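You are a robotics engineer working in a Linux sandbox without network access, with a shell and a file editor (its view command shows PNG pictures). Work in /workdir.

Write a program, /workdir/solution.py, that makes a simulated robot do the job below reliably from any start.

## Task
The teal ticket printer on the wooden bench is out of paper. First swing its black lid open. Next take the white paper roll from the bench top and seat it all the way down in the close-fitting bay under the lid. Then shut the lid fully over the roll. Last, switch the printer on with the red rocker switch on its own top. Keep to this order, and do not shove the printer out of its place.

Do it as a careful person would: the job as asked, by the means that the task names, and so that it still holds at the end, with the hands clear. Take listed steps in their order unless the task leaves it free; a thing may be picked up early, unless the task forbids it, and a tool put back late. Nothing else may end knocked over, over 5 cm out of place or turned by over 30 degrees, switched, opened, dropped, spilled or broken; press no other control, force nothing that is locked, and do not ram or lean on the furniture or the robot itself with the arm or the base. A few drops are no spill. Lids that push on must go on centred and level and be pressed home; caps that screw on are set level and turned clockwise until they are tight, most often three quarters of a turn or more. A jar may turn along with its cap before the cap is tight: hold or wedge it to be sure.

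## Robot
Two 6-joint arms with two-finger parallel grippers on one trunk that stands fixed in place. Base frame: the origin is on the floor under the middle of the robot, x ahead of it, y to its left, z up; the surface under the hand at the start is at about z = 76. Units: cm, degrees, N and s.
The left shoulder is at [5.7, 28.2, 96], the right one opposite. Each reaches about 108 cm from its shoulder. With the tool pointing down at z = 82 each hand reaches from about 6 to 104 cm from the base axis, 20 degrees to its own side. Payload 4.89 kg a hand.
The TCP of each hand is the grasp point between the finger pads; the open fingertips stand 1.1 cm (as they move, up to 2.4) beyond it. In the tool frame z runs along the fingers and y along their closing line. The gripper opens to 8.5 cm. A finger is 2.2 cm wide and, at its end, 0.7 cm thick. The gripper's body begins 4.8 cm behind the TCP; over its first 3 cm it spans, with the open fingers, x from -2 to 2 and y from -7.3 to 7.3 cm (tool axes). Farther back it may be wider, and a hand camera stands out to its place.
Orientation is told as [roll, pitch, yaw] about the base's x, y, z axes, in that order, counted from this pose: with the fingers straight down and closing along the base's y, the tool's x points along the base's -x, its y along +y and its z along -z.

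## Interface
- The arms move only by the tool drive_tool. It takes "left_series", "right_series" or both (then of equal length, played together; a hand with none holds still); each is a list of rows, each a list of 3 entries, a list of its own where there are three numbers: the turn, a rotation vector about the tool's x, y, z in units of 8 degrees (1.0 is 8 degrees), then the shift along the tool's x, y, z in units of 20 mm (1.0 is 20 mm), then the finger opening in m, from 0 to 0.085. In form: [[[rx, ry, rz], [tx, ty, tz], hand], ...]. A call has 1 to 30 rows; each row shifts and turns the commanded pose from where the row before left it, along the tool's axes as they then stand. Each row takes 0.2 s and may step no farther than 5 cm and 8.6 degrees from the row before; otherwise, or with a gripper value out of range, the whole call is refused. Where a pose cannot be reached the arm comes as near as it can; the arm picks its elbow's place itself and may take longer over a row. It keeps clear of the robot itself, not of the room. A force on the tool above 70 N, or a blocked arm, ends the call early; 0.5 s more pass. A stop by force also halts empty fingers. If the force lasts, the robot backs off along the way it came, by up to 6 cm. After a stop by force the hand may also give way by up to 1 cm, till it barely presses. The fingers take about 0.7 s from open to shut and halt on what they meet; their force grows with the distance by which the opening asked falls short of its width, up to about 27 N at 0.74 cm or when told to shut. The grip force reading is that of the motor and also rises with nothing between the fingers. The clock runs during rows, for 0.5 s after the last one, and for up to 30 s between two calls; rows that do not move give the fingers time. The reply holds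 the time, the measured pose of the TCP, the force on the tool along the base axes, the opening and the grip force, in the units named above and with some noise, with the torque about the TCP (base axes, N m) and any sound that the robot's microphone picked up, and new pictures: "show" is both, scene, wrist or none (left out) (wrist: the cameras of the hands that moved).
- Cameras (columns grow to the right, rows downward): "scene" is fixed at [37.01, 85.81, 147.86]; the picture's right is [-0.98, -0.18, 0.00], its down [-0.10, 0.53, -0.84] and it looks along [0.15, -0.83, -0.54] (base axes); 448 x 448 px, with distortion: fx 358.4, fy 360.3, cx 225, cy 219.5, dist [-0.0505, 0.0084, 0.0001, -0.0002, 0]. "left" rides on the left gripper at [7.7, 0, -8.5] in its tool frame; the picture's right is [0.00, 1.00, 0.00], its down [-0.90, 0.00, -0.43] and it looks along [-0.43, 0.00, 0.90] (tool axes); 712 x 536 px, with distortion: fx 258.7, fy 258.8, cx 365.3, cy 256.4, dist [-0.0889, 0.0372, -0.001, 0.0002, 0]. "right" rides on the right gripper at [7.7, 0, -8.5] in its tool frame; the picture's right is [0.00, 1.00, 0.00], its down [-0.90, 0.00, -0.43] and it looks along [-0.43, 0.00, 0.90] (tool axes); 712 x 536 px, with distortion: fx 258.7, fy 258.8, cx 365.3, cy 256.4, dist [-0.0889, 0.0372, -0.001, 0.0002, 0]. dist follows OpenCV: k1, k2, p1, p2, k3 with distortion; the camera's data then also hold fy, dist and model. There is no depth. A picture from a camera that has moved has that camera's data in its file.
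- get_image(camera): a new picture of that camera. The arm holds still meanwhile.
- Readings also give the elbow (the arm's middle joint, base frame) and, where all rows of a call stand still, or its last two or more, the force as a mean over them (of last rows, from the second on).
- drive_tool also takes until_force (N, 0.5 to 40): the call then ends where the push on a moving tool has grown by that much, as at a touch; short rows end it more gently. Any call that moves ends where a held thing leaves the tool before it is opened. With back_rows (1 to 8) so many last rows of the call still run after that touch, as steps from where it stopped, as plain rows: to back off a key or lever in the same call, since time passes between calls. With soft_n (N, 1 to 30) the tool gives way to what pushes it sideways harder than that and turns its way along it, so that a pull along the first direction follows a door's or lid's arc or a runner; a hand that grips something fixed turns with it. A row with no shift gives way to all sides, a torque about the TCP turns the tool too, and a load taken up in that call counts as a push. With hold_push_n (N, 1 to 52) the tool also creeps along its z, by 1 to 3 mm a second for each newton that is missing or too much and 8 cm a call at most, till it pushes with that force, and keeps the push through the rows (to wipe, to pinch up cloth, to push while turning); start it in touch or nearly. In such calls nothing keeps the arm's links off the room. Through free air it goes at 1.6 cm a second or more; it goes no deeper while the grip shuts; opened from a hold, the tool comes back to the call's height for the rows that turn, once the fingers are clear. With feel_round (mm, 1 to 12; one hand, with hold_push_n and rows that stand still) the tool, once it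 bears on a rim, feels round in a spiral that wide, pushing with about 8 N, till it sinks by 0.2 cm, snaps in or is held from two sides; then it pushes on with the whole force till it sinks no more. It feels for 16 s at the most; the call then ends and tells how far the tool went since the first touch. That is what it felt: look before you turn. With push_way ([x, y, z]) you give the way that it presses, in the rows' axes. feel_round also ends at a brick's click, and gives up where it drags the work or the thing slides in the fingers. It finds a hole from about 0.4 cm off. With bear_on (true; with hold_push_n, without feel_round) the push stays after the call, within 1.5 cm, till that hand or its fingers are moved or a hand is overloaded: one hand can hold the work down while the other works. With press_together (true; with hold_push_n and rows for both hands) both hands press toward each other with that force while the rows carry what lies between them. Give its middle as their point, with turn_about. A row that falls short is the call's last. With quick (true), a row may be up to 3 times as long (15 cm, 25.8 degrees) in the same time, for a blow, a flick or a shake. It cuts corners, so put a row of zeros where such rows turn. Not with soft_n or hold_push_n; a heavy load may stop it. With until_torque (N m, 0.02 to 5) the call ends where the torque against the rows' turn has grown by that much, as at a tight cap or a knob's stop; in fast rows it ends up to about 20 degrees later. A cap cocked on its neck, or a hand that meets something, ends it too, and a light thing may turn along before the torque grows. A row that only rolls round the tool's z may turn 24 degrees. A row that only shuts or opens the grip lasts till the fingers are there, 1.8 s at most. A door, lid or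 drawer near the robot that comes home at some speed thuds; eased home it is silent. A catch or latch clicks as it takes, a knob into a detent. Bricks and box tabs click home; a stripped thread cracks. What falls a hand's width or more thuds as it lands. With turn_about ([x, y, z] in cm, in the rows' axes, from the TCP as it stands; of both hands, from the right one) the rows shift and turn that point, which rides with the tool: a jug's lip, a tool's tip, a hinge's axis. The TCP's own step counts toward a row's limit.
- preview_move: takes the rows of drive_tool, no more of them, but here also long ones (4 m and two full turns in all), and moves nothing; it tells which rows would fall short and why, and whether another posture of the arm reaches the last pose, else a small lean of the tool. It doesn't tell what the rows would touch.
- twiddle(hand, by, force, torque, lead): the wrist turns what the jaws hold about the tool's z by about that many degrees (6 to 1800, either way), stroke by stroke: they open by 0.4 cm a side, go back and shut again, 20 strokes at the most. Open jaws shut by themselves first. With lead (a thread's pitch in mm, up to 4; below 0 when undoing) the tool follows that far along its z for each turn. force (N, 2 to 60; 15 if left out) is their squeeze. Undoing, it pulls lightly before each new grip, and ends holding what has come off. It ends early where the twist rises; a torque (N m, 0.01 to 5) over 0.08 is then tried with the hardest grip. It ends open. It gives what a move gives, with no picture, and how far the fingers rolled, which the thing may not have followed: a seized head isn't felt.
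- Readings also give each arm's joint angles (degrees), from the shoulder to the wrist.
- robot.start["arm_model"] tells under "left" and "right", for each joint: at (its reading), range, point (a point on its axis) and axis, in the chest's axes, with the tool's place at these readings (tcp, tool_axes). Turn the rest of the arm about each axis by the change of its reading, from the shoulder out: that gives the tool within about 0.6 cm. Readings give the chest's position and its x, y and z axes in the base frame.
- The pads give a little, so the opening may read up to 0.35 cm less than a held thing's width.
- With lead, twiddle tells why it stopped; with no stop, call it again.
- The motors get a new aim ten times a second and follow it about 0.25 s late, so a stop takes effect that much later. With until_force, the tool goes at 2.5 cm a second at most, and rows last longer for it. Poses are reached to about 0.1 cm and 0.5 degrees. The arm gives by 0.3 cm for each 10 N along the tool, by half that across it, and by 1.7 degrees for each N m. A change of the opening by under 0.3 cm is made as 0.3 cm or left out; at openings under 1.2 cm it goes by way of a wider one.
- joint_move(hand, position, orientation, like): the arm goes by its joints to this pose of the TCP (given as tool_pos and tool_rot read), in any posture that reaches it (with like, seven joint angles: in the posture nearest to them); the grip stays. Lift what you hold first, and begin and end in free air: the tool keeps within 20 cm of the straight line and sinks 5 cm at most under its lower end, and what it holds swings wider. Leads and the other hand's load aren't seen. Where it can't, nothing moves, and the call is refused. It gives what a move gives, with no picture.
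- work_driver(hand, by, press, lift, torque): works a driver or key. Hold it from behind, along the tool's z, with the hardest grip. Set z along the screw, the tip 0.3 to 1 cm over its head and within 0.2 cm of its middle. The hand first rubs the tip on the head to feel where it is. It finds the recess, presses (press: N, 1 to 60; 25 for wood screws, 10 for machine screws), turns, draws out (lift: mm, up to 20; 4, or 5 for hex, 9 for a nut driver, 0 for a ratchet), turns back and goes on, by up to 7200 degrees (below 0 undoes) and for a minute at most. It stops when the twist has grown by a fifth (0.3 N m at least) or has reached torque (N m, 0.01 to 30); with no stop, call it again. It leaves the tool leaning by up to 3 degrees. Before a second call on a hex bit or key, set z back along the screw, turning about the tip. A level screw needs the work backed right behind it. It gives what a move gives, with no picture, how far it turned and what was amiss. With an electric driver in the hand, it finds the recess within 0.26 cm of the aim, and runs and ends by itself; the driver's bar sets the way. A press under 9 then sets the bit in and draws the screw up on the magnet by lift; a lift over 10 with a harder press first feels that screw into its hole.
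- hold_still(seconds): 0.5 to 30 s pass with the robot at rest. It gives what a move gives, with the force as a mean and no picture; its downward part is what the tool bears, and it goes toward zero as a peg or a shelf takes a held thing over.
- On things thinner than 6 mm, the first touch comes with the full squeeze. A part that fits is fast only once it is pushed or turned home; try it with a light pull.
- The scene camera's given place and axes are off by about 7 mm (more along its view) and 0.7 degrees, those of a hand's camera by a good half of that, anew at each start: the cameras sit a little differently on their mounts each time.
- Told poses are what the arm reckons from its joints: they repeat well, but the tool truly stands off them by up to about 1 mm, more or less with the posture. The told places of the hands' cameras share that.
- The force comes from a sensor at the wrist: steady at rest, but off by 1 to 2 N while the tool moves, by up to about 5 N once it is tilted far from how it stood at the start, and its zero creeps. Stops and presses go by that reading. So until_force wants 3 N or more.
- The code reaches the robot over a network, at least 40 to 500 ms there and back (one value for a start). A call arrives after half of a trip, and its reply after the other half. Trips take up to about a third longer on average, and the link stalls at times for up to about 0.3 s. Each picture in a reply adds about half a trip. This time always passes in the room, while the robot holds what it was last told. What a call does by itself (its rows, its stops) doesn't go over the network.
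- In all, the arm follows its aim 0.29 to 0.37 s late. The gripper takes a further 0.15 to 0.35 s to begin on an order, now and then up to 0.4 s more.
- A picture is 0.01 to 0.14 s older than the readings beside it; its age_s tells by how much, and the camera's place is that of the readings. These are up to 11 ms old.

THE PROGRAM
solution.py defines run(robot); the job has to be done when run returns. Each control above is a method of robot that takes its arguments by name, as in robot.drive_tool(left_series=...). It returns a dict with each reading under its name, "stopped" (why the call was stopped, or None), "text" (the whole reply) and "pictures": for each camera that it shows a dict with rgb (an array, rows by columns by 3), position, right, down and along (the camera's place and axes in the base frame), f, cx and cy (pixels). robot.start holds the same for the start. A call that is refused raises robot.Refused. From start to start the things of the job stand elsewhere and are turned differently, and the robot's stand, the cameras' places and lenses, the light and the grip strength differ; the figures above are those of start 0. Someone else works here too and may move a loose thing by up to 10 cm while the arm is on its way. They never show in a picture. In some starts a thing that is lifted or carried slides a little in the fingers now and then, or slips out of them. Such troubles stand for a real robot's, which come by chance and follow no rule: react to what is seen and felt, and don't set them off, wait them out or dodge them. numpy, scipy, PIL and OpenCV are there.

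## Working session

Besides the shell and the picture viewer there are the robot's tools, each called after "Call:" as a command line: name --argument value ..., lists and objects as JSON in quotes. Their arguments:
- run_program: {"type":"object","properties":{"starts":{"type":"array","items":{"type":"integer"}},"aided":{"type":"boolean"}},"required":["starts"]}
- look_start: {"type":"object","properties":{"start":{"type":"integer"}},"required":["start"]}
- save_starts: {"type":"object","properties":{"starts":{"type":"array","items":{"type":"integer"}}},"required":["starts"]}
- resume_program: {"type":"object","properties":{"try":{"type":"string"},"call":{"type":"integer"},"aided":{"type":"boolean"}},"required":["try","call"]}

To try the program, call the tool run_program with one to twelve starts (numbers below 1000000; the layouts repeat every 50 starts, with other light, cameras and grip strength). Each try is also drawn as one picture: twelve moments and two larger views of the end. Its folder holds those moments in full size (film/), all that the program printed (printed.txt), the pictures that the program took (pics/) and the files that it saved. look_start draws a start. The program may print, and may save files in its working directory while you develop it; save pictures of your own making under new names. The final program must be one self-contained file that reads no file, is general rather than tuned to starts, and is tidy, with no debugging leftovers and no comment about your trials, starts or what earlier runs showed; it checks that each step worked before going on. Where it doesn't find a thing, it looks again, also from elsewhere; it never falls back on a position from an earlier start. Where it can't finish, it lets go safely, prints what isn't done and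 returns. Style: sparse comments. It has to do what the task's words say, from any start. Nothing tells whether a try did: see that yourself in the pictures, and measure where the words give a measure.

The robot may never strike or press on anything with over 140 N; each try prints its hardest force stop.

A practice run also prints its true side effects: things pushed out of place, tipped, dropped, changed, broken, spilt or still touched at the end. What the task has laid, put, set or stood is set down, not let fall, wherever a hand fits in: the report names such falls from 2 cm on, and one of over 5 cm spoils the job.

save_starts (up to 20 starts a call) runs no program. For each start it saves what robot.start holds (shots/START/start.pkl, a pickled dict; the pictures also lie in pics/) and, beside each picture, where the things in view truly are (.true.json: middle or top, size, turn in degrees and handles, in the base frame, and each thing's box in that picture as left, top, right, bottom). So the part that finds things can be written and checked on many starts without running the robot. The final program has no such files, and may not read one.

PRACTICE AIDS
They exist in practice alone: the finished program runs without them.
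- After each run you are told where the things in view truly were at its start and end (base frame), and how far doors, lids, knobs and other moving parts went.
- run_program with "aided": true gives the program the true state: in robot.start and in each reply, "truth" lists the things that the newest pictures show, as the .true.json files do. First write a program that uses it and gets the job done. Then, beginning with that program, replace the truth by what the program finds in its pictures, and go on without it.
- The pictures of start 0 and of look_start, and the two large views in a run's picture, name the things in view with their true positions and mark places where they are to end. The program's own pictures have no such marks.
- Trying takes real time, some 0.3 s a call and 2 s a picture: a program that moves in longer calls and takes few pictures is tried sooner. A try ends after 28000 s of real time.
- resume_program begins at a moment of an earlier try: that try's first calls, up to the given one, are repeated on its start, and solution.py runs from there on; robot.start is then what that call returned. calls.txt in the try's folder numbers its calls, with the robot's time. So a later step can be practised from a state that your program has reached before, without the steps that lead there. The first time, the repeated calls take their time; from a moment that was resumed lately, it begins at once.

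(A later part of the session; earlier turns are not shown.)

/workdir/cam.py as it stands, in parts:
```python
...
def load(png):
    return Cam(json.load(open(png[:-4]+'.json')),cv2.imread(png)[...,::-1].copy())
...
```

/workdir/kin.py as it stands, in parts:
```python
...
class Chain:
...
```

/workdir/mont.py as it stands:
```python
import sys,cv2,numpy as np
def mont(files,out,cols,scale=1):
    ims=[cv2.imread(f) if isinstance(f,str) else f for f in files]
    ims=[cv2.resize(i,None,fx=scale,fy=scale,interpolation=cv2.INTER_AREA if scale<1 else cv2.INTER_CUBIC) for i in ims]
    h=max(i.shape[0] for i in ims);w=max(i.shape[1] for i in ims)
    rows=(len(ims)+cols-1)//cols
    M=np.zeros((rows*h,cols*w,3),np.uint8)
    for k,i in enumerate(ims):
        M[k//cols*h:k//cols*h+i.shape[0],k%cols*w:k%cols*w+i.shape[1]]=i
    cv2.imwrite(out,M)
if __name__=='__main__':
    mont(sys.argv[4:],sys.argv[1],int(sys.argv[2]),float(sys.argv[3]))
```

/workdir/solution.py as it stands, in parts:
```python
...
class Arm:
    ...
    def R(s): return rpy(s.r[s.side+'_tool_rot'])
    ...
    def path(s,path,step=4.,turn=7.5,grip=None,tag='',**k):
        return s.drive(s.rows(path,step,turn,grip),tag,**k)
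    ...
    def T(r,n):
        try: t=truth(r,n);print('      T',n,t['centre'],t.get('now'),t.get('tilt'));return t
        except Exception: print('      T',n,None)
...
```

View /workdir/v/m.png

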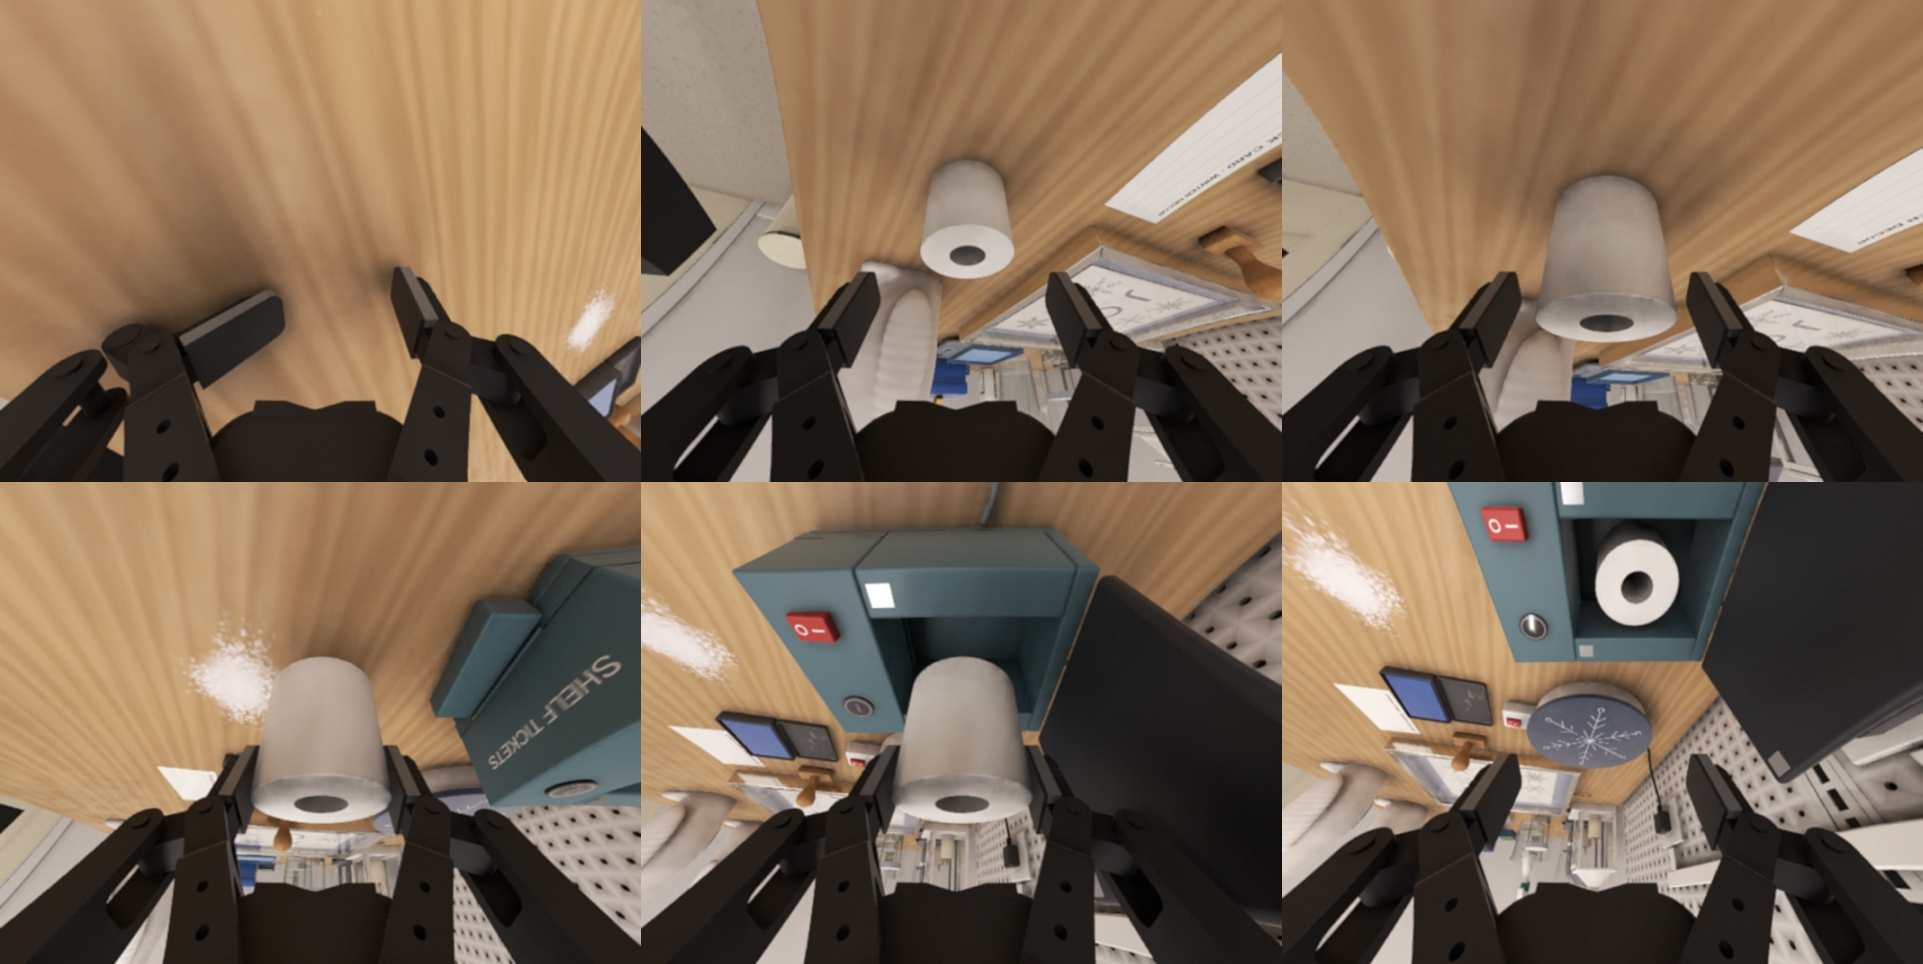

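```bash
cd /workdir && mkdir -p src && cat > src/core.py <<'E'
import cv2
import numpy as np
from scipy.spatial.transform import Rotation

X, Y, Z = np.eye(3)
DOWN = np.diag([-1.0, 1.0, -1.0])


class Failed(Exception):
    pass


def turn(axis, degrees):
    return Rotation.from_rotvec(np.radians(degrees) * np.asarray(axis, float)).as_matrix()


def rotvec(matrix):
    return np.degrees(Rotation.from_matrix(matrix).as_rotvec())


def tool(yaw, lean, spin=0):
    """Tool axes: fingers down, leaning toward the heading yaw, then spun about themselves."""
    return turn(Z, yaw) @ turn(Y, -lean) @ DOWN @ turn(Z, spin)


class Arm:
    """One arm. Rows are relative, so the commanded pose is tracked as `aim`."""

    def __init__(self, robot, side):
        self.robot, self.side = robot, side
        self.reply = robot.start
        self.opening = 8.5
        self.clicked = False
        self.aim = self.pos, self.axes

    def read(self, key):
        return np.array(self.reply[f'{self.side}_{key}'], float)

    @property
    def pos(self):
        return self.read('tool_pos')

    @property
    def axes(self):
        return Rotation.from_euler('xyz', self.read('tool_rot'), degrees=True).as_matrix() @ DOWN

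    @property
    def force(self):
        return self.read('wrist_force')

    @property
    def width(self):
        return float(self.read('grip_width'))

    def still(self, count):
        return [[[0, 0, 0], [0, 0, 0], self.opening / 100]] * count

    def rows(self, path, step, angle):
        pos, axes = self.aim
        rows = []
        for goal, goal_axes in path:
            shift, spin = goal - pos, rotvec(axes.T @ goal_axes)
            n = int(np.ceil(max(np.linalg.norm(shift) / step, np.linalg.norm(spin) / angle, 1)))
            for _ in range(n):
                rows.append([(spin / n / 8).tolist(), (axes.T @ shift / n / 2).tolist(), self.opening / 100])
                axes = axes @ turn(spin, 1 / n)
            pos = goal
        return rows

    def reaches(self, *path):
        reply = self.robot.preview_move(**{f'{self.side}_series': self.rows(path, 400, 360)})
        return 'every row is in reach' in reply['text']

    def send(self, rows, **options):
        """Plays the rows; tells whether all of them ran."""
        for i in range(0, len(rows), 30):
            self.reply = self.robot.drive_tool(**{f'{self.side}_series': rows[i:i + 30]}, **options)
            self.clicked |= 'click' in self.reply['text']
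            if self.reply['stopped'] or 'out of reach' in self.reply['text']:
                self.aim = self.pos, self.axes
                return False
            for spin, shift, _ in rows[i:i + 30]:
                pos, axes = self.aim
                self.aim = pos + 2 * axes @ shift, axes @ turn(spin, 8)
        return True

    def travel(self, *path, step=4.0, opening=None):
        """A move through free air; tells whether the hand arrived."""
        if not self.reaches(*path):
            raise Failed(f'a pose is out of the {self.side} arm\'s reach')
        if opening is not None:
            self.opening = opening
        ran = self.send(self.rows(path, step, 7.5) + self.still(2))
        self.aim = self.pos, self.axes
        goal, axes = path[-1]
        return ran and np.linalg.norm(goal - self.pos) < 1 and np.linalg.norm(rotvec(axes.T @ self.axes)) < 4

    def go(self, *path, **options):
        if not self.travel(*path, **options):
            raise Failed(f'the {self.side} hand was stopped on its way')

    def follow(self, path, step=1.0, **options):
        return self.send(self.rows(path, step, 4), **options)

    def nudge(self, shift, step=1.0, **options):
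        return self.follow([(self.aim[0] + shift, self.aim[1])], step, **options)

    def feel(self, goal, force=4, step=0.3):
        """Creeps toward the goal; tells whether something was touched on the way."""
        return not self.nudge(goal - self.aim[0], step, until_force=force)

    def jaws(self, opening):
        self.opening = opening
        self.send(self.still(4))
        return self.width

    def picture(self):
        return self.robot.get_image(camera=self.side)['pictures'][self.side]
E
cat > src/job0.py <<'E'
import pickle
LOG=[]
def tipz(o): return np.interp(o,[0,4,6.4,8.5],[2.4,2.29,1.8,1.1])
class Printer:
    def __init__(s,origin,yaw): s.origin=np.array(origin,float);s.yaw=yaw
    @property
    def axes(s): return turn(Z,s.yaw)
    def at(s,u,v,z,lid=0): return s.origin+s.axes@turn(Y,lid)@[u,v,z]
    def local(s,p): return (p-s.origin)@s.axes
_send=Arm.send
def send(s,rows,**o):
    ok=_send(s,rows,**o);r=s.reply;n=s.side
    ex=[l for l in r['text'].split('\n') if not l.startswith(('left_','right_','chest','t:','left joints','right joints','stopped in row'))]
    print(f"  {n[0]} t={r['t']} p={r[n+'_tool_pos']} F={r[n+'_wrist_force']} w={r[n+'_grip_width']} g={r[n+'_finger_force']} err={(s.pos-s.aim[0]).round(2)} q={r[n+'_joint angles'][3]},{r[n+'_joint angles'][6]} stop={r['stopped']}",ex or '')
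    return ok
Arm.send=send
def run(robot):
    try: job(robot)
    finally: pickle.dump(LOG,open('log.pkl','wb'))
def job(robot):
    L=Arm(robot,'left');R=Arm(robot,'right');home=R.aim
    TR={t['name']:t for t in robot.start['truth']}
    def look(tag):
        r=robot.get_image(camera='left');T={t['name']:t for t in r['truth']};TR.update(T)
        LOG.append(dict(tag=tag,pic={k:v for k,v in r['pictures']['left'].items() if k!='rgb'},truth=T,pos=L.pos,axes=L.axes,width=L.width))
        print(tag,{k:(t['centre'],t.get('now',t.get('tilt'))) for k,t in T.items() if k in('printer lid','ticket roll','printer switch')})
        return T
    if 'printer lid' not in TR:
        L.go((np.array([60,15,120.]),tool(0,15)));look('lookout')
    pr=Printer(np.array(TR['printer lid']['pivot'])+[-.03,.02,0],15);P=pr.at;yaw=15
    def pinch(phi,back=0,up=0):
        A=tool(yaw,np.interp(phi,[40,97],[15,45]),180)
        return P(-11.55,0,1.8,phi)-A@[-.6-up,0,1.64+back],A
    side=lambda lean:tool(yaw-90,lean)
    L.go((P(-17,0,11),tool(yaw,10)));look('A')
    L.go((P(-10,-3,9),side(15)));look('B')
    L.go((P(-18,0,11),tool(yaw,15,180)));look('C')
    p,A=pinch(0);on_lid=p+pr.axes@[1.3,0,0]
    L.go((on_lid+3*Z,A),opening=6);L.go((on_lid+.3*Z,A),step=1.5)
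    print('touch',L.feel(on_lid-1.6*Z,step=.2));h0=L.pos[2];print('H0',round(h0-p[2],2))
    L.nudge(1*Z);L.go(pinch(0),step=1)
    RR=tool(yaw+40,55);tip=lambda h:P(-16,.3,h-.6)-RR@[1.1,0,2.4]
    R.go((tip(2)-10*RR[:,2],RR),opening=0);R.go((tip(1),RR),step=2)
    print('touch',R.feel(tip(-1)),'deck',round(R.pos[2]-tip(0)[2],2))
    R.send(R.still(5),hold_push_n=25,push_way=(RR.T@-Z).tolist(),bear_on=True)
    L.jaws(0);f0=L.force
    for phi in range(1,15):
        L.follow([pinch(phi)]);f=(f0-L.force)[2]
        if phi>2 and L.pos[2]>pinch(phi)[0][2]-.25: break
    print('POP',phi)
    L.follow([pinch(a) for a in np.linspace(phi,97,25)[1:]],step=1.2)
    L.jaws(6);L.nudge(L.axes@[.7,0,-2])
    R.nudge(5*Z,2);R.aim=R.pos,R.axes
    R.go((R.pos-15*RR[:,2],RR),(home[0]+10*Z,home[1]),(np.array([45,-55,132.]),home[1]))
    L.aim=L.pos,L.axes
    front=P(-15,0,18),tool(yaw,25,180)
    L.go(pinch(97,6,.7),front,opening=8.5);look('front')
    L.go((P(-14,0,16),side(20)),(P(-8,-4,12),side(20)));look('D')
    lam=25
    if 'ticket roll' not in TR:
        L.go((np.array([45,-5,115.]),tool(-60,0)));look('lookout')
    for k,h in enumerate([20,6,6]):
        c=np.array(TR['ticket roll']['centre'])
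        ps=np.degrees(np.arctan2(c[1]-42,c[0]-6));A=tool(ps,lam);g=c+2.9*Z-turn(Z,ps)[:,0]*.3
        L.go((g-h*A[:,2],A));look(f'roll{h}')
        if h==6 and np.linalg.norm(c-TR['ticket roll']['centre'])<.3: break
    print('touch',L.feel(g,5,.5));look('grasp')
    L.jaws(0);look('shut')
    ok=L.travel((g+3.5*Z,A),step=1);look('lift')
    f=P(-34,0,0);f[2]=L.pos[2];RB=side(lam)
    if ok: ok=L.travel((f,RB),step=2.5);look('carry')
    seat=P(-6.9,.3,-1.9)
    if ok: ok=L.travel((P(-27,0,7.5),RB),(seat+9*Z,RB),step=2);look('over')
    if not ok:
        print('SLIP');L.go((L.pos+12*Z,L.axes),opening=8.5);look('lost');L.go((L.pos+12*Z,tool(-60,0)));look('lost2');return
    off=np.array(TR['ticket roll']['centre'])-L.pos;print('OFF',(off@pr.axes).round(2),TR['ticket roll']['tilt'])
    print('touch',L.feel(seat-1*Z,6,.4),'SEAT',pr.local(L.pos).round(2));look('seat')
    L.jaws(6.9)
    print('touch',L.feel(L.aim[0]+5*Z,6,.5))
    L.aim=L.pos,L.axes
    L.go((P(-8,-4,12),side(20)),opening=8.5);look('E')
    L.go((P(-14,0,16),side(20)),front);look('front2')
    L.go(pinch(100,5,.9),opening=6)
    L.follow([pinch(100,0,.9)],.5,until_force=6);L.follow([pinch(92)],.4,until_force=8);look('hook')
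    L.jaws(0)
    L.follow([pinch(a) for a in np.linspace(92,15,22)[1:]],step=1.2)
    L.follow([pinch(a) for a in np.linspace(15,3.5,7)[1:]],step=1.2)
    L.jaws(6);A=pinch(0)[1];L.nudge(1*Z);L.aim=L.pos,L.axes;L.go((on_lid+1.2*Z,A),step=1)
    L.clicked=False
    for k in range(6):
        L.nudge(-2*Z,.15,until_force=4 if k==0 else 8);print('LID',round(L.pos[2]-h0,2),L.clicked)
        if L.pos[2]<h0+.05: break
    L.nudge(5*Z,2);L.aim=L.pos,L.axes
    L.go((P(-18,0,11),A),opening=8.5);look('C2')
    A=tool(yaw,30,180);tp=lambda h:P(-14.4,4,h)-A@[-1.1,0,2.4]
    L.go((tp(4),A),opening=0);L.go((tp(.8),A),step=1.5);L.clicked=False
    for k in range(8):
        L.nudge(-2*Z,.15,until_force=3 if k==0 else 6);print('SW',round(L.pos[2]-tp(0)[2],2),L.clicked)
        if L.clicked: break
    L.nudge(5*Z,2);L.aim=L.pos,L.axes
    L.go((P(-18,0,11),tool(yaw,15,180)),opening=8.5);look('C3')
    L.go((P(-10,-3,9),side(15)));look('B3')
E
cat src/core.py src/job0.py > solution.py; python3 -c "import solution"
```

```text
(no output)
```

Call:
run_program --starts '[15,3]' --aided true

```text
start 15: the program ran to its end; ended at 159 s after 106 calls; force stops 0; side effects: none; picture: runs/010_start15/film.png
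truly, at the start (base frame, cm): printer lid middle [93.8, 9.6, 85.4], turned to -0.0 degrees (shut 0.0, open 100.0); ticket roll middle [41.4, -35.5, 79.4], turned 45.0 degrees; printer switch middle [84.0, 11.1, 85.0], turned to 9.0 degrees (shut 9.0, open -9.0); stock card middle [57.5, -25.0, 76.0], turned -87.0 degrees; ink pad middle [70.0, -18.0, 76.8], turned -90.0 degrees; rubber stamp middle [72.0, -29.5, 79.9], turned 0.0 degrees
truly, at the end (base frame, cm): printer lid middle [93.9, 9.6, 85.4], turned to -0.0 degrees (shut 0.0, open 100.0); printer switch middle [84.1, 11.1, 85.0], turned to 8.8 degrees (shut 9.0, open -9.0); print key middle [86.0, 4.4, 84.9], slid to -0.0 (shut 0.0, open 0.2); ticket printer middle [89.7, 8.5, 80.4], turned -75.0 degrees; ticket printer cord middle [107.5, 8.0, 80.8]; ticket printer plug middle [113.8, 8.5, 90.0], turned -90.0 degrees; turntable plate middle [95.0, -18.0, 80.0], turned to -0.0 degrees (shut 0.0, open 360.0); data cable middle [95.4, 27.3, 76.5]; display turntable middle [92.5, -18.0, 77.7], turned -90.0 degrees; turntable switch middle [81.9, -18.0, 78.8], turned to 9.0 degrees (shut 9.0, open -9.0); ink pad middle [70.0, -18.0, 76.8], turned -90.0 degrees; price checker switch middle [104.2, 40.5, 80.7], turned to 9.0 degrees (shut 9.0, open -9.0); display turntable cord middle [110.3, -27.3, 79.0]; display turntable plug middle [113.8, -30.0, 90.0], turned -90.0 degrees; rubber stamp middle [72.0, -29.5, 79.9], turned 0.0 degrees; price checker middle [93.5, 49.8, 99.5], turned -90.0 degrees
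truly, parts that move: printer lid turns from 0 (shut) to 100 (open) degrees: -0 at the start, -0 to 97.7 on the way, -0 at the end; printer switch turns from 9 (shut) to -9 (open) degrees: 9 at the start, 8.7 to 9 on the way, 8.8 at the end; print key slides from 0 (shut) to 2 (open) mm: -0 at the start, -0 to -0 on the way, -0 at the end; turntable switch turns from 9 (shut) to -9 (open) degrees: 9 at the start, 9 to 9 on the way, 9 at the end; turntable plate turns from 0 (shut) to 360 (open) degrees: -0 at the start, -0 to -0 on the way, -0 at the end; price checker switch turns from 9 (shut) to -9 (open) degrees: 9 at the start, 9 to 9 on the way, 9 at the end
=[0.5, 0.4, 0.8] w=0.0 g=21.8 err=[0. 0. 0.] q=73.6,-152.0 stop=stopped in row 5 (left hand): the force on the tool changed by as much as was asked; the commanded pose now lies on the row's line, as far along as the tool got 
SW 0.07 False
  l t=144.3 p=[84.59, 11.27, 88.1] F=[1.0, 0.2, 0.9] w=0.0 g=22.0 err=[0. 0. 0.] q=73.7,-152.0 stop=stopped in row 5 (left hand): the force on the tool changed by as much as was asked; the commanded pose now lies on the row's line, as far along as the tool got 
SW 0.07 False
  l t=145.8 p=[84.58, 11.27, 88.1] F=[0.9, 0.4, 0.9] w=0.0 g=22.5 err=[0. 0. 0.] q=73.7,-152.0 stop=stopped in row 5 (left hand): the force on the tool changed by as much as was asked; the commanded pose now lies on the row's line, as far along as the tool got 
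SW 0.07 False
  l t=147.3 p=[84.57, 11.27, 88.1] F=[0.6, 0.4, 1.0] w=0.0 g=21.9 err=[0. 0. 0.] q=73.7,-152.0 stop=stopped in row 4 (left hand): the force on the tool changed by as much as was asked; the commanded pose now lies on the row's line, as far along as the tool got 
SW 0.07 False
  l t=148.8 p=[84.56, 11.25, 88.07] F=[0.8, 0.6, 0.7] w=0.0 g=21.7 err=[0. 0. 0.] q=73.7,-152.0 stop=stopped in row 4 (left hand): the force on the tool changed by as much as was asked; the commanded pose now lies on the row's line, as far along as the tool got 
SW 0.04 False
  l t=150.3 p=[84.55, 11.24, 88.06] F=[0.6, 0.9, 0.7] w=0.0 g=22.2 err=[0. 0. 0.] q=73.7,-152.0 stop=stopped in row 4 (left hand): the force on the tool changed by as much as was asked; the commanded pose now lies on the row's line, as far along as the tool got 
SW 0.03 False
  l t=151.8 p=[84.54, 11.24, 88.06] F=[0.7, 0.9, 0.8] w=0.0 g=22.0 err=[0. 0. 0.] q=73.8,-152.0 stop=stopped in row 5 (left hand): the force on the tool changed by as much as was asked; the commanded pose now lies on the row's line, as far along as the tool got 
SW 0.03 False
  l t=153.1 p=[84.54, 11.24, 93.06] F=[1.2, 0.8, -1.1] w=0.0 g=23.4 err=[ 0.  0. -0.] q=71.8,-152.0 stop=None 
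  l t=154.9 p=[82.39, 6.66, 96.39] F=[1.0, 0.8, -0.4] w=8.53 g=0.0 err=[ 0.01  0.1  -0.01] q=56.9,-147.8 stop=None 
C3 {'printer lid': ([93.9, 9.6, 85.4], -0.0), 'ticket roll': ([93.2, 9.3, 80.6], 0), 'printer switch': ([84.1, 11.1, 85.0], 8.8)}
  l t=158.9 p=[90.88, 5.68, 94.46] F=[0.2, 0.2, 0.5] w=8.53 g=0.0 err=[-0.01 -0.05  0.06] q=20.9,-63.2 stop=None 
B3 {'printer lid': ([93.9, 9.6, 85.4], -0.0), 'ticket roll': ([93.2, 9.3, 80.6], 0), 'printer switch': ([84.1, 11.1, 85.0], 8.8)}

start 3: the program crashed; ended at 70 s after 45 calls; force stops 0; side effects: none; picture: runs/010_start3/film.png
truly, at the start (base frame, cm): printer lid middle [88.8, 24.6, 85.4], turned to -0.0 degrees (shut 0.0, open 100.0); ticket roll middle [27.8, -27.0, 79.4], turned 117.0 degrees; printer switch middle [79.0, 26.1, 85.0], turned to 9.0 degrees (shut 9.0, open -9.0); rubber stamp middle [67.0, -14.5, 79.9], turned 0.0 degrees; stock card middle [52.5, -10.0, 76.0], turned -87.0 degrees; ink pad middle [65.0, -3.0, 76.8], turned -90.0 degrees; small glitter penguin middle [34.1, -40.0, 88.6], turned -90.0 degrees; turntable switch middle [76.9, -3.0, 78.8], turned to 9.0 degrees (shut 9.0, open -9.0); print key middle [80.9, 19.3, 84.9], slid to -0.0 (shut 0.0, open 0.2); framed joy sign middle [73.6, -37.0, 77.5], turned -90.0 degrees
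truly, at the end (base frame, cm): printer lid middle [95.5, 26.4, 91.5], turned to 96.5 degrees (shut 0.0, open 100.0); ticket roll middle [27.8, -27.0, 79.4], turned 117.0 degrees; printer roll bay top [88.4, 24.5, 77.2], turned -75.0 degrees; printer switch middle [79.1, 26.1, 85.0], turned to 9.0 degrees (shut 9.0, open -9.0); small glitter penguin middle [34.1, -40.0, 88.6], turned -90.0 degrees; stock card middle [52.5, -10.0, 76.0], turned -87.0 degrees; tall glitter penguin middle [34.2, -70.0, 94.2], turned -90.0 degrees
truly, parts that move: printer lid turns from 0 (shut) to 100 (open) degrees: -0 at the start, -0 to 96.9 on the way, 96.5 at the end; printer switch turns from 9 (shut) to -9 (open) degrees: 9 at the start, 9 to 9 on the way, 9 at the end; turntable switch turns from 9 (shut) to -9 (open) degrees: 9 at the start, 9 to 9 on the way, 9 at the end; print key slides from 0 (shut) to 2 (open) mm: -0 at the start, -0 to -0 on the way, -0 at the end; turntable plate turns from 0 (shut) to 360 (open) degrees: -0 at the start, -0 to -0 on the way, -0 at the end; price checker switch turns from 9 (shut) to -9 (open) degrees: 9 at the start, 9 to 9 on the way, 9 at the end
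 F=[-2.5, 0.3, -7.3] w=4.0 g=24.9 err=[-0.15 -0.01 -0.3 ] q=74.2,-159.9 stop=None 
  l t=35.7 p=[83.69, 23.27, 89.06] F=[-3.1, 0.3, -11.9] w=4.0 g=24.7 err=[-0.18 -0.03 -0.48] q=74.0,-160.0 stop=None 
  l t=36.7 p=[83.72, 23.32, 89.16] F=[-6.9, 0.3, -10.7] w=4.0 g=25.1 err=[-0.19  0.01 -0.58] q=73.6,-160.0 stop=None 
  l t=37.7 p=[83.86, 23.34, 90.01] F=[-3.6, 0.3, -1.2] w=4.0 g=24.7 err=[-0.1   0.02  0.07] q=73.2,-160.2 stop=None 
POP 5
  l t=43.3 p=[96.96, 26.85, 98.43] F=[-4.1, 0.9, 1.7] w=4.0 g=24.3 err=[-0.19 -0.01  0.2 ] q=62.4,-165.6 stop=None 
  l t=45.3 p=[97.03, 26.82, 98.36] F=[-0.1, -1.0, 2.4] w=6.08 g=0.1 err=[-0.12 -0.04  0.13] q=62.8,-165.7 stop=None 
  l t=47.6 p=[96.21, 26.62, 100.13] F=[-0.2, -1.0, 0.6] w=6.08 g=0.0 err=[-0.04  0.   -0.  ] q=63.9,-165.5 stop=None 
  r t=49.0 p=[78.51, 21.29, 90.42] F=[3.2, 1.4, 1.2] w=0.0 g=19.9 err=[ 0.03  0.   -1.52] q=62.7,-17.0 stop=None 
  r t=55.6 p=[44.99, -55.04, 131.9] F=[0.9, -0.5, 0.3] w=0.0 g=20.2 err=[-0.01 -0.04 -0.1 ] q=70.5,-37.7 stop=None 
  l t=57.9 p=[80.36, 22.43, 103.39] F=[-0.3, 0.4, 0.4] w=8.51 g=0.1 err=[ 0.08  0.09 -0.01] q=79.2,-159.6 stop=None 
front {'printer lid': ([95.5, 26.4, 91.5], 96.5), 'ticket roll': ([27.8, -27.0, 79.4], 0), 'printer switch': ([79.1, 26.1, 85.0], 9.0)}
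  l t=63.8 p=[88.06, 20.26, 97.43] F=[-0.6, 1.5, 0.5] w=8.51 g=0.1 err=[-0.02 -0.03  0.03] q=50.8,-73.4 stop=None 
D {'printer lid': ([95.5, 26.4, 91.5], 96.5), 'ticket roll': ([27.8, -27.0, 79.4], 0), 'printer switch': ([79.1, 26.1, 85.0], 9.0)}
  l t=69.2 p=[25.07, -18.58, 100.29] F=[-0.3, 1.9, 1.2] w=8.51 g=0.1 err=[-0.09  0.07 -0.14] q=108.3,-13.5 stop=None 
roll20 {'printer lid': ([95.5, 26.4, 91.5], 96.5), 'ticket roll': ([27.8, -27.0, 79.4], 0), 'printer switch': ([79.1, 26.1, 85.0], 9.0)}
Traceback (most recent call last):
  File "solution.py", line 136, in run
    try: job(robot)
         ~~~^^^^^^^
  File "solution.py", line 183, in job
    L.go((g-h*A[:,2],A));look(f'roll{h}')
    ~~~~^^^^^^^^^^^^^^^^
  File "solution.py", line 99, in go
    if not self.travel(*path, **options):
           ~~~~~~~~~~~^^^^^^^^^^^^^^^^^^
  File "solution.py", line 90, in travel
    raise Failed(f'a pose is out of the {self.side} arm\'s reach')
<run_path>.Failed: a pose is out of the left arm's reach
```

```bash
cd /workdir && cat runs/010_start15/printed.txt | cut -c1-200 | sed 's/the force on the tool changed.*//' | head -90; cat > src/t1.py <<'E'
def run(robot):
    L=Arm(robot,'left')
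    c=np.array([27.8,-27,79.4])
    for lam in (25,15,0):
      for dps in (0,20,40):
        ps=np.degrees(np.arctan2(c[1]-42,c[0]-6))+dps;A=tool(ps,lam);g=c+2.9*Z-turn(Z,ps)[:,0]*.3
        for h in (6,0):
            r=robot.preview_move(left_series=L.rows([(g-h*A[:,2],A)],400,360));print(lam,dps,h,r['text'][:400],list(r.keys()) if lam==25 and dps==0 else '')
E
cat src/core.py src/t1.py > solution.py
```

```text
  l t=3.2 p=[83.34, 6.82, 96.33] F=[0.5, 0.6, -0.1] w=8.53 g=0.1 err=[-0.01 -0.   -0.07] q=48.8,31.6 stop=None 
A {'printer lid': ([93.8, 9.6, 85.4], -0.0), 'ticket roll': ([41.4, -35.5, 79.4], 0), 'printer switch': ([84.0, 11.1, 85.0], 9.0)}
  l t=7.2 p=[90.84, 5.78, 94.44] F=[0.2, -0.1, 0.8] w=8.53 g=0.0 err=[-0.05  0.05  0.04] q=22.5,-63.0 stop=None 
B {'printer lid': ([93.8, 9.6, 85.4], -0.0), 'ticket roll': ([41.4, -35.5, 79.4], 0), 'printer switch': ([84.0, 11.1, 85.0], 9.0)}
  l t=11.2 p=[82.42, 6.59, 96.48] F=[0.4, 0.0, 0.0] w=8.53 g=0.0 err=[0.04 0.03 0.08] q=56.5,-148.0 stop=None 
C {'printer lid': ([93.8, 9.6, 85.4], -0.0), 'ticket roll': ([41.4, -35.5, 79.4], 0), 'printer switch': ([84.0, 11.1, 85.0], 9.0)}
  l t=13.1 p=[90.01, 8.57, 91.87] F=[0.5, 0.3, -0.2] w=6.04 g=0.0 err=[-0.01 -0.04 -0.07] q=40.9,-150.7 stop=None 
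  l t=14.7 p=[90.06, 8.65, 89.26] F=[0.9, 0.2, 0.4] w=6.04 g=0.0 err=[0.04 0.04 0.02] q=43.0,-150.8 stop=None 
  l t=17.4 p=[90.05, 8.65, 87.96] F=[0.7, 0.3, 1.2] w=6.04 g=0.2 err=[0. 0. 0.] q=43.8,-150.8 stop=stopped in row 10 (left hand): 
touch True
H0 -0.98
  l t=18.3 p=[90.07, 8.65, 88.96] F=[0.3, 0.0, 0.3] w=6.04 g=0.0 err=[0.02 0.   0.  ] q=43.3,-150.8 stop=None 
  l t=20.0 p=[88.78, 8.23, 88.92] F=[0.4, 0.4, 0.0] w=6.04 g=0.1 err=[ 0.02 -0.04 -0.02] q=46.7,-149.7 stop=None 
  r t=23.4 p=[78.73, -0.47, 94.8] F=[-0.4, -0.4, -1.6] w=0.0 g=25.7 err=[-0.04 -0.03 -0.01] q=89.1,-29.2 stop=None 
  r t=25.8 p=[83.51, 6.35, 88.09] F=[-0.3, -0.3, -1.5] w=0.0 g=25.7 err=[0.04 0.07 0.01] q=73.3,-25.3 stop=None 
  r t=27.8 p=[83.46, 6.24, 86.97] F=[0.3, -0.4, -0.2] w=0.0 g=22.5 err=[0. 0. 0.] q=73.5,-25.3 stop=stopped in row 7 (right hand): 
touch True deck -0.11
  r t=29.5 p=[83.42, 6.21, 86.93] F=[-3.4, -2.9, 23.4] w=0.0 g=22.1 err=[-0.04 -0.03 -0.04] q=73.7,-25.1 stop=None 
  l t=31.4 p=[88.66, 8.24, 88.96] F=[-1.0, 2.6, -0.1] w=4.0 g=32.2 err=[-0.12  0.01  0.04] q=46.8,-149.7 stop=None 
  l t=32.3 p=[88.67, 8.24, 88.98] F=[-2.8, 0.0, -2.0] w=4.0 g=31.2 err=[-0.13 -0.04 -0.16] q=46.7,-149.9 stop=None 
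  l t=33.2 p=[88.67, 8.24, 88.99] F=[-2.5, -0.4, -5.3] w=4.0 g=31.9 err=[-0.16 -0.05 -0.35] q=46.6,-150.0 stop=None 
  l t=35.0 p=[88.76, 8.26, 89.5] F=[-3.0, 0.3, 1.6] w=4.0 g=31.5 err=[-0.11 -0.04 -0.04] q=46.4,-150.2 stop=None 
POP 3
  l t=40.5 p=[101.94, 11.82, 98.42] F=[-1.3, -1.6, 3.6] w=4.0 g=31.8 err=[-0.21 -0.04  0.19] q=27.9,-157.8 stop=None 
  l t=42.8 p=[101.92, 11.84, 98.42] F=[1.8, 1.2, 1.1] w=6.04 g=0.2 err=[-0.23 -0.02  0.19] q=28.0,-157.8 stop=None 
  l t=45.0 p=[101.3, 11.62, 100.15] F=[1.7, 1.4, -0.3] w=6.04 g=0.1 err=[ 0.02 -0.    0.  ] q=30.0,-157.8 stop=None 
  r t=46.3 p=[83.48, 6.26, 90.36] F=[-0.5, -0.4, -1.7] w=0.0 g=26.1 err=[ 0.02  0.02 -1.61] q=73.5,-25.5 stop=None 
  r t=52.5 p=[45.02, -54.9, 132.05] F=[0.3, 0.3, 0.0] w=0.0 g=25.7 err=[0.02 0.1  0.05] q=70.0,-37.3 stop=None 
  l t=55.8 p=[85.32, 7.34, 103.41] F=[1.2, 0.5, -0.5] w=8.53 g=0.1 err=[0.04 0.   0.01] q=53.1,-149.3 stop=None 
front {'printer lid': ([100.5, 11.4, 91.5], 96.5), 'ticket roll': ([41.4, -35.5, 79.4], 0), 'printer switch': ([84.1, 11.1, 85.0], 9.0)}
  l t=61.4 p=[92.95, 5.33, 97.45] F=[0.6, -0.1, 0.5] w=8.53 g=0.2 err=[-0.13  0.04  0.05] q=1.1,-63.3 stop=None 
D {'printer lid': ([100.5, 11.4, 91.5], 96.5), 'ticket roll': ([41.4, -35.5, 79.4], 0), 'printer switch': ([84.1, 11.1, 85.0], 9.0)}
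  l t=66.2 p=[37.95, -27.67, 100.51] F=[0.9, 0.1, 1.7] w=8.53 g=0.0 err=[ 0.19 -0.13  0.08] q=85.3,-10.6 stop=None 
roll20 {'printer lid': ([100.5, 11.4, 91.5], 96.5), 'ticket roll': ([41.4, -35.5, 79.4], 0), 'printer switch': ([84.1, 11.1, 85.0], 9.0)}
  l t=68.3 p=[40.18, -32.83, 87.66] F=[1.1, -0.3, 1.2] w=8.53 g=0.1 err=[-0.04  0.09 -0.08] q=80.4,-9.7 stop=None 
roll6 {'printer lid': ([100.5, 11.4, 91.5], 96.5), 'ticket roll': ([41.4, -35.5, 79.4], 0), 'printer switch': ([84.1, 11.1, 85.0], 9.0)}
  l t=72.5 p=[41.15, -35.24, 82.3] F=[0.5, -0.2, 1.0] w=8.53 g=0.1 err=[-0.13 -0.01 -0.  ] q=75.7,-9.2 stop=None 
touch False
grasp {'printer lid': ([100.5, 11.4, 91.5], 96.5), 'ticket roll': ([41.4, -35.5, 79.4], 0), 'printer switch': ([84.1, 11.1, 85.0], 9.0)}
  l t=74.7 p=[41.19, -35.22, 82.33] F=[0.6, 0.5, 1.5] w=6.28 g=32.0 err=[-0.09  0.01  0.03] q=75.7,-9.3 stop=None 
shut {'printer lid': ([100.5, 11.4, 91.5], 96.5), 'ticket roll': ([41.3, -35.5, 79.4], 0), 'printer switch': ([84.1, 11.1, 85.0], 9.0)}
  l t=76.9 p=[41.19, -35.23, 85.78] F=[0.7, 0.2, -0.4] w=6.28 g=31.7 err=[-0.09 -0.   -0.02] q=75.1,-9.3 stop=None 
lift {'printer lid': ([100.5, 11.4, 91.5], 96.5), 'ticket roll': ([41.3, -35.5, 82.8], 0), 'printer switch': ([84.1, 11.1, 85.0], 9.0)}
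  l t=82.1 p=[67.1, 2.37, 85.91] F=[1.2, -0.7, -1.1] w=6.28 g=31.2 err=[ 0.17 -0.05  0.13] q=95.1,-57.5 stop=None 
carry {'printer lid': ([100.5, 11.4, 91.5], 96.5), 'ticket roll': ([67.2, 2.0, 83.0], 1), 'printer switch': ([84.1, 11.1, 85.0], 9.0)}
  l t=86.6 p=[92.97, 9.71, 92.5] F=[0.7, -0.3, -0.8] w=6.28 g=31.3 err=[-0.06 -0.01 -0.  ] q=34.2,-66.8 stop=None 
over {'printer lid': ([100.5, 11.4, 91.5], 96.5), 'ticket roll': ([93.1, 9.4, 89.6], 0), 'printer switch': ([84.1, 11.1, 85.0], 9.0)}
OFF [ 0.05 -0.33 -2.9 ] 0
  l t=92.5 p=[93.07, 9.65, 83.53] F=[0.9, -0.4, 1.5] w=6.28 g=31.7 err=[0. 0. 0.] q=40.0,-66.8 stop=stopped in row 26 (left hand): 
touch True SEAT [-6.88  0.22 -1.87]
seat {'printer lid': ([100.5, 11.4, 91.5], 96.5), 'ticket roll': ([93.1, 9.3, 80.6], 0), 'printer switch': ([84.1, 11.1, 85.0], 9.0)}
  l t=94.5 p=[93.04, 9.62, 83.51] F=[-0.5, -1.1, 0.7] w=6.88 g=0.0 err=[-0.03 -0.03 -0.02] q=40.1,-66.7 stop=None 
  l t=97.2 p=[93.02, 9.66, 88.46] F=[0.5, -0.3, 0.6] w=6.92 g=0.1 err=[-0.05  0.01 -0.07] q=37.3,-66.8 stop=None 
touch False
  l t=99.2 p=[92.88, 5.4, 97.35] F=[0.5, -0.3, 1.1] w=8.53 g=0.0 err=[-0.2   0.11 -0.05] q=4.9,-63.4 stop=None 
E {'printer lid': ([100.7, 11.5, 91.5], 97.7), 'ticket roll': ([93.2, 9.3, 80.6], 0), 'printer switch': ([84.1, 11.1, 85.0], 9.0)}
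  l t=104.0 p=[85.5, 7.26, 103.54] F=[1.4, 0.4, -1.0] w=8.53 g=0.1 err=[ 0.22 -0.08  0.14] q=51.9,-149.1 stop=None 
front2 {'printer lid': ([100.7, 11.5, 91.5], 97.7), 'ticket roll': ([93.2, 9.3, 80.6], 0), 'printer switch': ([84.1, 11.1, 85.0], 9.0)}
  l t=106.1 p=[99.92, 11.17, 102.14] F=[1.8, 1.1, 0.0] w=6.0 g=0.1 err=[ 0.01 -0.09 -0.08] q=33.7,-157.2 stop=None 
  l t=108.8 p=[103.36, 12.22, 98.71] F=[1.7, 1.2, -0.1] w=6.0 g=0.1 err=[0.04 0.05 0.03] q=21.5,-158.6 stop=None 
  l t=110.8 p=[101.33, 11.64, 98.57] F=[2.2, 1.2, 1.6] w=6.0 g=0.0 err=[0.07 0.02 0.07] q=28.8,-157.5 stop=None 
hook {'printer lid': ([100.2, 11.4, 91.6], 93.2), 'ticket roll': ([93.2, 9.3, 80.6], 0), 'printer switch': ([84.1, 11.1, 85.0], 9.0)}
  l t=112.9 p=[101.3, 11.63, 98.56] F=[0.3, 2.2, 0.2] w=4.0 g=31.8 err=[0.04 0.01 0.06] q=28.7,-157.4 stop=None 
  l t=117.9 p=[89.58, 8.45, 91.86] F=[1.1, -4.1, 1.0] w=4.0 g=31.1 err=[-0.01 -0.04 -0.01] q=42.7,-150.9 stop=None 
  l t=119.8 p=[88.93, 8.27, 89.66] F=[2.4, -2.7, 0.2] w=4.0 g=31.4 err=[ 0.04 -0.03  0.02] q=46.3,-150.7 stop=None 
  l t=121.9 p=[88.9, 8.37, 89.7] F=[0.3, 0.3, 0.1] w=6.04 g=0.1 err=[0.01 0.07 0.06] q=46.3,-150.7 stop=None 
  l t=122.8 p=[88.91, 8.37, 90.72] F=[0.9, 0.7, -0.8] w=6.04 g=0.1 err=[0.02 0.07 0.08] q=45.5,-150.7 stop=None 
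  l t=124.4 p=[89.95, 8.59, 90.09] F=[0.6, 0.1, 0.1] w=6.04 g=0.0 err=[-0.07 -0.02 -0.05] q=42.7,-150.6 stop=None 
  l t=127.9 p=[90.0, 8.6, 88.31] F=[0.8, 0.6, 3.6] w=6.08 g=0.7 err=[0.05 0.01 0.22] q=43.8,-150.6 stop=None 
LID 0.35 False
  l t=130.0 p=[89.96, 8.57, 88.08] F=[0.7, -0.5, 1.5] w=5.6 g=0.1 err=[0. 0. 0.] q=43.9,-150.5 stop=stopped in row 7 (left hand): 
LID 0.12 True
  l t=131.3 p=[89.98, 8.63, 87.96] F=[-0.5, 1.2, 1.5] w=6.04 g=0.2 err=[0. 0. 0.] q=44.1,-150.6 stop=stopped in row 3 (left hand): 
LID 0.0 True
  l t=132.6 p=[89.99, 8.63, 92.94] F=[0.8, 0.2, -0.8] w=6.0 g=0.0 err=[ 0.01  0.   -0.02] q=40.1,-150.6 stop=None 
  l t=134.5 p=[82.37, 6.57, 96.49] F=[0.8, 0.7, 0.3] w=8.53 g=0.0 err=[-0.01  0.01  0.09] q=56.5,-147.7 stop=None 
C2 {'printer lid': ([93.9, 9.6, 85.4], -0.0), 'ticket roll': ([93.2, 9.3, 80.6], 0), 'printer switch': ([84.1, 11.1, 85.0], 9.0)}
  l t=137.1 p=[84.62, 11.29, 92.08] F=[0.9, 1.0, -0.5] w=0.0 g=23.5 err=[ 0.03 -0.    0.05] q=72.1,-152.1 stop=None 
  l t=138.9 p=[84.6, 11.27, 88.81] F=[0.6, 0.8, 0.4] w=0.0 g=23.9 err=[ 0.01 -0.02 -0.02] q=73.4,-152.0 stop=None 
  l t=141.2 p=[84.61, 11.28, 88.11] F=[0.9, 0.3, 0.6] w=0.0 g=21.7 err=[0. 0. 0.] q=73.6,-152.0 stop=stopped in row 9 (left hand): 
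SW 0.08 False
  l t=142.8 p=[84.6, 11.28, 88.1] F=[0.5, 0.4, 0.8] w=0.0 g=21.8 err=[0. 0. 0.] q=73.6,-152.0 stop=stopped in row 5 (left hand): 
SW 0.07 False
  l t=144.3 p=[84.59, 11.27, 88.1] F=[1.0, 0.2, 0.9] w=0.0 g=22.0 err=[0. 0. 0.] q=73.7,-152.0 stop=stopped in row 5 (left hand): 
SW 0.07 False
  l t=145.8 p=[84.58, 11.27, 88.1] F=[0.9, 0.4, 0.9] w=0.0 g=22.5 err=[0. 0. 0.] q=73.7,-152.0 stop=stopped in row 5 (left hand): 
SW 0.07 False
  l t=147.3 p=[84.57, 11.27, 88.1] F=[0.6, 0.4, 1.0] w=0.0 g=21.9 err=[0. 0. 0.] q=73.7,-152.0 stop=stopped in row 4 (left hand): 
SW 0.07 False
  l t=148.8 p=[84.56, 11.25, 88.07] F=[0.8, 0.6, 0.7] w=0.0 g=21.7 err=[0. 0. 0.] q=73.7,-152.0 stop=stopped in row 4 (left hand): 
```

Call:
resume_program --try "010_start3" --call 44 --aided true

```text
start 3: the program ran to its end; ended at 72 s after 18 calls; force stops 0; side effects: none; picture: runs/011_start3/film.png
truly, at the start (base frame, cm): printer lid middle [88.8, 24.6, 85.4], turned to -0.0 degrees (shut 0.0, open 100.0); ticket roll middle [27.8, -27.0, 79.4], turned 117.0 degrees; printer switch middle [79.0, 26.1, 85.0], turned to 9.0 degrees (shut 9.0, open -9.0); rubber stamp middle [67.0, -14.5, 79.9], turned 0.0 degrees; stock card middle [52.5, -10.0, 76.0], turned -87.0 degrees; ink pad middle [65.0, -3.0, 76.8], turned -90.0 degrees; small glitter penguin middle [34.1, -40.0, 88.6], turned -90.0 degrees; turntable switch middle [76.9, -3.0, 78.8], turned to 9.0 degrees (shut 9.0, open -9.0); print key middle [80.9, 19.3, 84.9], slid to -0.0 (shut 0.0, open 0.2); framed joy sign middle [73.6, -37.0, 77.5], turned -90.0 degrees
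truly, at the end (base frame, cm): printer lid middle [95.5, 26.4, 91.5], turned to 96.5 degrees (shut 0.0, open 100.0); ticket roll middle [27.8, -27.0, 79.4], turned 117.0 degrees; printer roll bay top [88.4, 24.5, 77.2], turned -75.0 degrees; printer switch middle [79.1, 26.1, 85.0], turned to 9.0 degrees (shut 9.0, open -9.0); small glitter penguin middle [34.1, -40.0, 88.6], turned -90.0 degrees; stock card middle [52.5, -10.0, 76.0], turned -87.0 degrees; tall glitter penguin middle [34.2, -70.0, 94.2], turned -90.0 degrees
truly, parts that move: printer lid turns from 0 (shut) to 100 (open) degrees: -0 at the start, -0 to 96.9 on the way, 96.5 at the end; printer switch turns from 9 (shut) to -9 (open) degrees: 9 at the start, 9 to 9 on the way, 9 at the end; turntable switch turns from 9 (shut) to -9 (open) degrees: 9 at the start, 9 to 9 on the way, 9 at the end; print key slides from 0 (shut) to 2 (open) mm: -0 at the start, -0 to -0 on the way, -0 at the end; turntable plate turns from 0 (shut) to 360 (open) degrees: -0 at the start, -0 to -0 on the way, -0 at the end; price checker switch turns from 9 (shut) to -9 (open) degrees: 9 at the start, 9 to 9 on the way, 9 at the end
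) 
15 0 0 left hand would fall short: row 1 (row 1: the arm would meet the other arm; short by 10.9 cm and 5.0 degrees; another posture of the arm reaches the last pose) 
15 20 6 left hand would fall short: row 1 (row 1: the arm would meet the other arm; short by 10.0 cm and 16.0 degrees; no clear posture reaches the last pose from here; it does with the tool turned by [-18.0, 23.0, -8.0] degrees about the base axes) 
15 20 0 left hand would fall short: row 1 (row 1: the arm would meet the other arm; short by 13.8 cm and 15.0 degrees; no clear posture reaches the last pose from here; it does with the tool turned by [-9.0, 11.0, -4.0] degrees about the base axes) 
15 40 6 left hand would fall short: row 1 (row 1: the arm would meet the other arm; short by 11.1 cm and 32.0 degrees; no clear posture reaches the last pose from here) 
15 40 0 left hand would fall short: row 1 (row 1: the arm would meet the other arm; short by 15.2 cm and 32.0 degrees; no clear posture reaches the last pose from here; it does with the tool turned by [-12.0, 8.0, -4.0] degrees about the base axes) 
0 0 6 left hand would fall short: row 1 (row 1: the arm would meet the other arm; short by 10.0 cm and 17.0 degrees; no clear posture reaches the last pose from here; it does with the tool turned by [-9.0, 29.0, 0.0] degrees about the base axes) 
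0 0 0 left hand would fall short: row 1 (row 1: the arm would meet the other arm; short by 12.4 cm and 15.0 degrees; no clear posture reaches the last pose from here; it does with the tool turned by [-5.0, 14.0, 0.0] degrees about the base axes) 
0 20 6 left hand would fall short: row 1 (row 1: the arm would meet the other arm; short by 10.9 cm and 24.0 degrees; no clear posture reaches the last pose from here; it does with the tool turned by [-18.0, 24.0, 0.0] degrees about the base axes) 
0 20 0 left hand would fall short: row 1 (row 1: the arm would meet the other arm; short by 14.3 cm and 23.0 degrees; no clear posture reaches the last pose from here; it does with the tool turned by [-9.0, 12.0, 0.0] degrees about the base axes) 
0 40 6 left hand would fall short: row 1 (row 1: the arm would meet the other arm; short by 11.4 cm and 36.0 degrees; no clear posture reaches the last pose from here; it does with the tool turned by [-13.0, 8.0, 0.0] degrees about the base axes) 
0 40 0 left hand would fall short: row 1 (row 1: the arm would meet the other arm; short by 15.4 cm and 36.0 degrees; another posture of the arm reaches the last pose)
```

```bash
cd /workdir && cat runs/011_start3/printed.txt | cut -c1-330 | head -8; cat runs/010_start3/printed.txt | cut -c1-200 | head -3; python3 - <<'E'
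import pickle,numpy as np
from kin import *
st=pickle.load(open('shots/3/start.pkl','rb'))
for side in('left','right'):
    C=Chain(st,side);print(side,C.pt.round(1),C.at,C.rng)
E
python3 mont.py v/m.png 2 1.5 shots/3/pics/000_scene.png shots/15/pics/000_scene.png shots/5/pics/000_scene.png shots/7/pics/000_scene.png
```

```text
25 0 6 left hand would fall short: row 1 (row 1: the arm would meet the other arm; short by 3.6 cm and 0.0 degrees; no clear posture reaches the last pose from here; it does with the tool turned by [-4.0, 13.0, -6.0] degrees about the base axes) ['stopped', 'text', 'left hand would fall short', 'truth', 'pictures']
25 0 0 left hand would fall short: row 1 (row 1: the arm would meet the other arm; short by 9.6 cm and 0.0 degrees; another posture of the arm reaches the last pose) ['stopped', 'text', 'left hand would fall short', 'truth', 'pictures']
25 20 6 left hand would fall short: row 1 (row 1: the arm would meet the other arm; short by 9.3 cm and 14.0 degrees; no clear posture reaches the last pose from here; it does with the tool turned by [-17.0, 22.0, -13.0] degrees about the base axes) 
25 20 0 left hand would fall short: row 1 (row 1: the arm would meet the other arm; short by 13.4 cm and 13.0 degrees; no clear posture reaches the last pose from here; it does with the tool turned by [-8.0, 11.0, -6.0] degrees about the base axes) 
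25 40 6 left hand would fall short: row 1 (row 1: the arm would meet the other arm; short by 11.0 cm and 31.0 degrees; no clear posture reaches the last pose from here) 
25 40 0 left hand would fall short: row 1 (row 1: the arm would meet the other arm; short by 15.1 cm and 30.0 degrees; no clear posture reaches the last pose from here; it does with the tool turned by [-11.0, 7.0, -6.0] degrees about the base axes) 
15 0 6 left hand would fall short: row 1 (row 1: the arm would meet the other arm; short by 7.3 cm and 5.0 degrees; no clear posture reaches the last pose from here; it does with the tool turned by [-4.0, 14.0, -4.0] degrees about the base axes) 
15 0 0 left hand would fall short: row 1 (row 1: the arm would meet the other arm; short by 10.9 cm and 5.0 degrees; another posture of the arm reaches the last pose) 
  l t=3.1 p=[78.29, 21.83, 96.33] F=[-0.6, 0.0, -0.6] w=8.51 g=0.0 err=[-0.06  0.01 -0.07] q=75.8,21.1 stop=None 
A {'printer lid': ([88.8, 24.6, 85.4], -0.0), 'ticket roll': ([27.8, -27.0, 79.4], 0), 'printer switch': ([79.0, 26.1, 85.0], 9.0)}
  l t=7.2 p=[85.9, 20.72, 94.44] F=[-1.1, 0.7, 0.4] w=8.51 g=0.1 err=[ 0.01 -0.01  0.04] q=57.2,-73.0 stop=None 
left [[  6.   42.   96. ]
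 [  5.3  28.2  96. ]
 [  1.   41.5 138.2]
 [ 40.   39.6 135.4]
 [ 39.4  27.  135.4]
 [ 49.4  26.5 125.4]] [  2.79  -6.72 100.81  93.94  90.     2.83] [[-170.  170.]
 [ -95.  112.]
 [   2.  164.]
 [ -66.  273.]
 [-170.  170.]
 [-175.  175.]]
right [[  6.  -42.   96. ]
 [  2.3 -28.7  96. ]
 [ 10.2 -40.1 138.2]
 [ 47.8 -29.6 135. ]
 [ 44.4 -17.4 135. ]
 [ 54.  -14.7 125. ]] [15.55  6.16 88.58 94.7  89.98 15.51] [[-170.  170.]
 [ -95.  112.]
 [   2.  164.]
 [ -66.  273.]
 [-170.  170.]
 [-175.  175.]]
```

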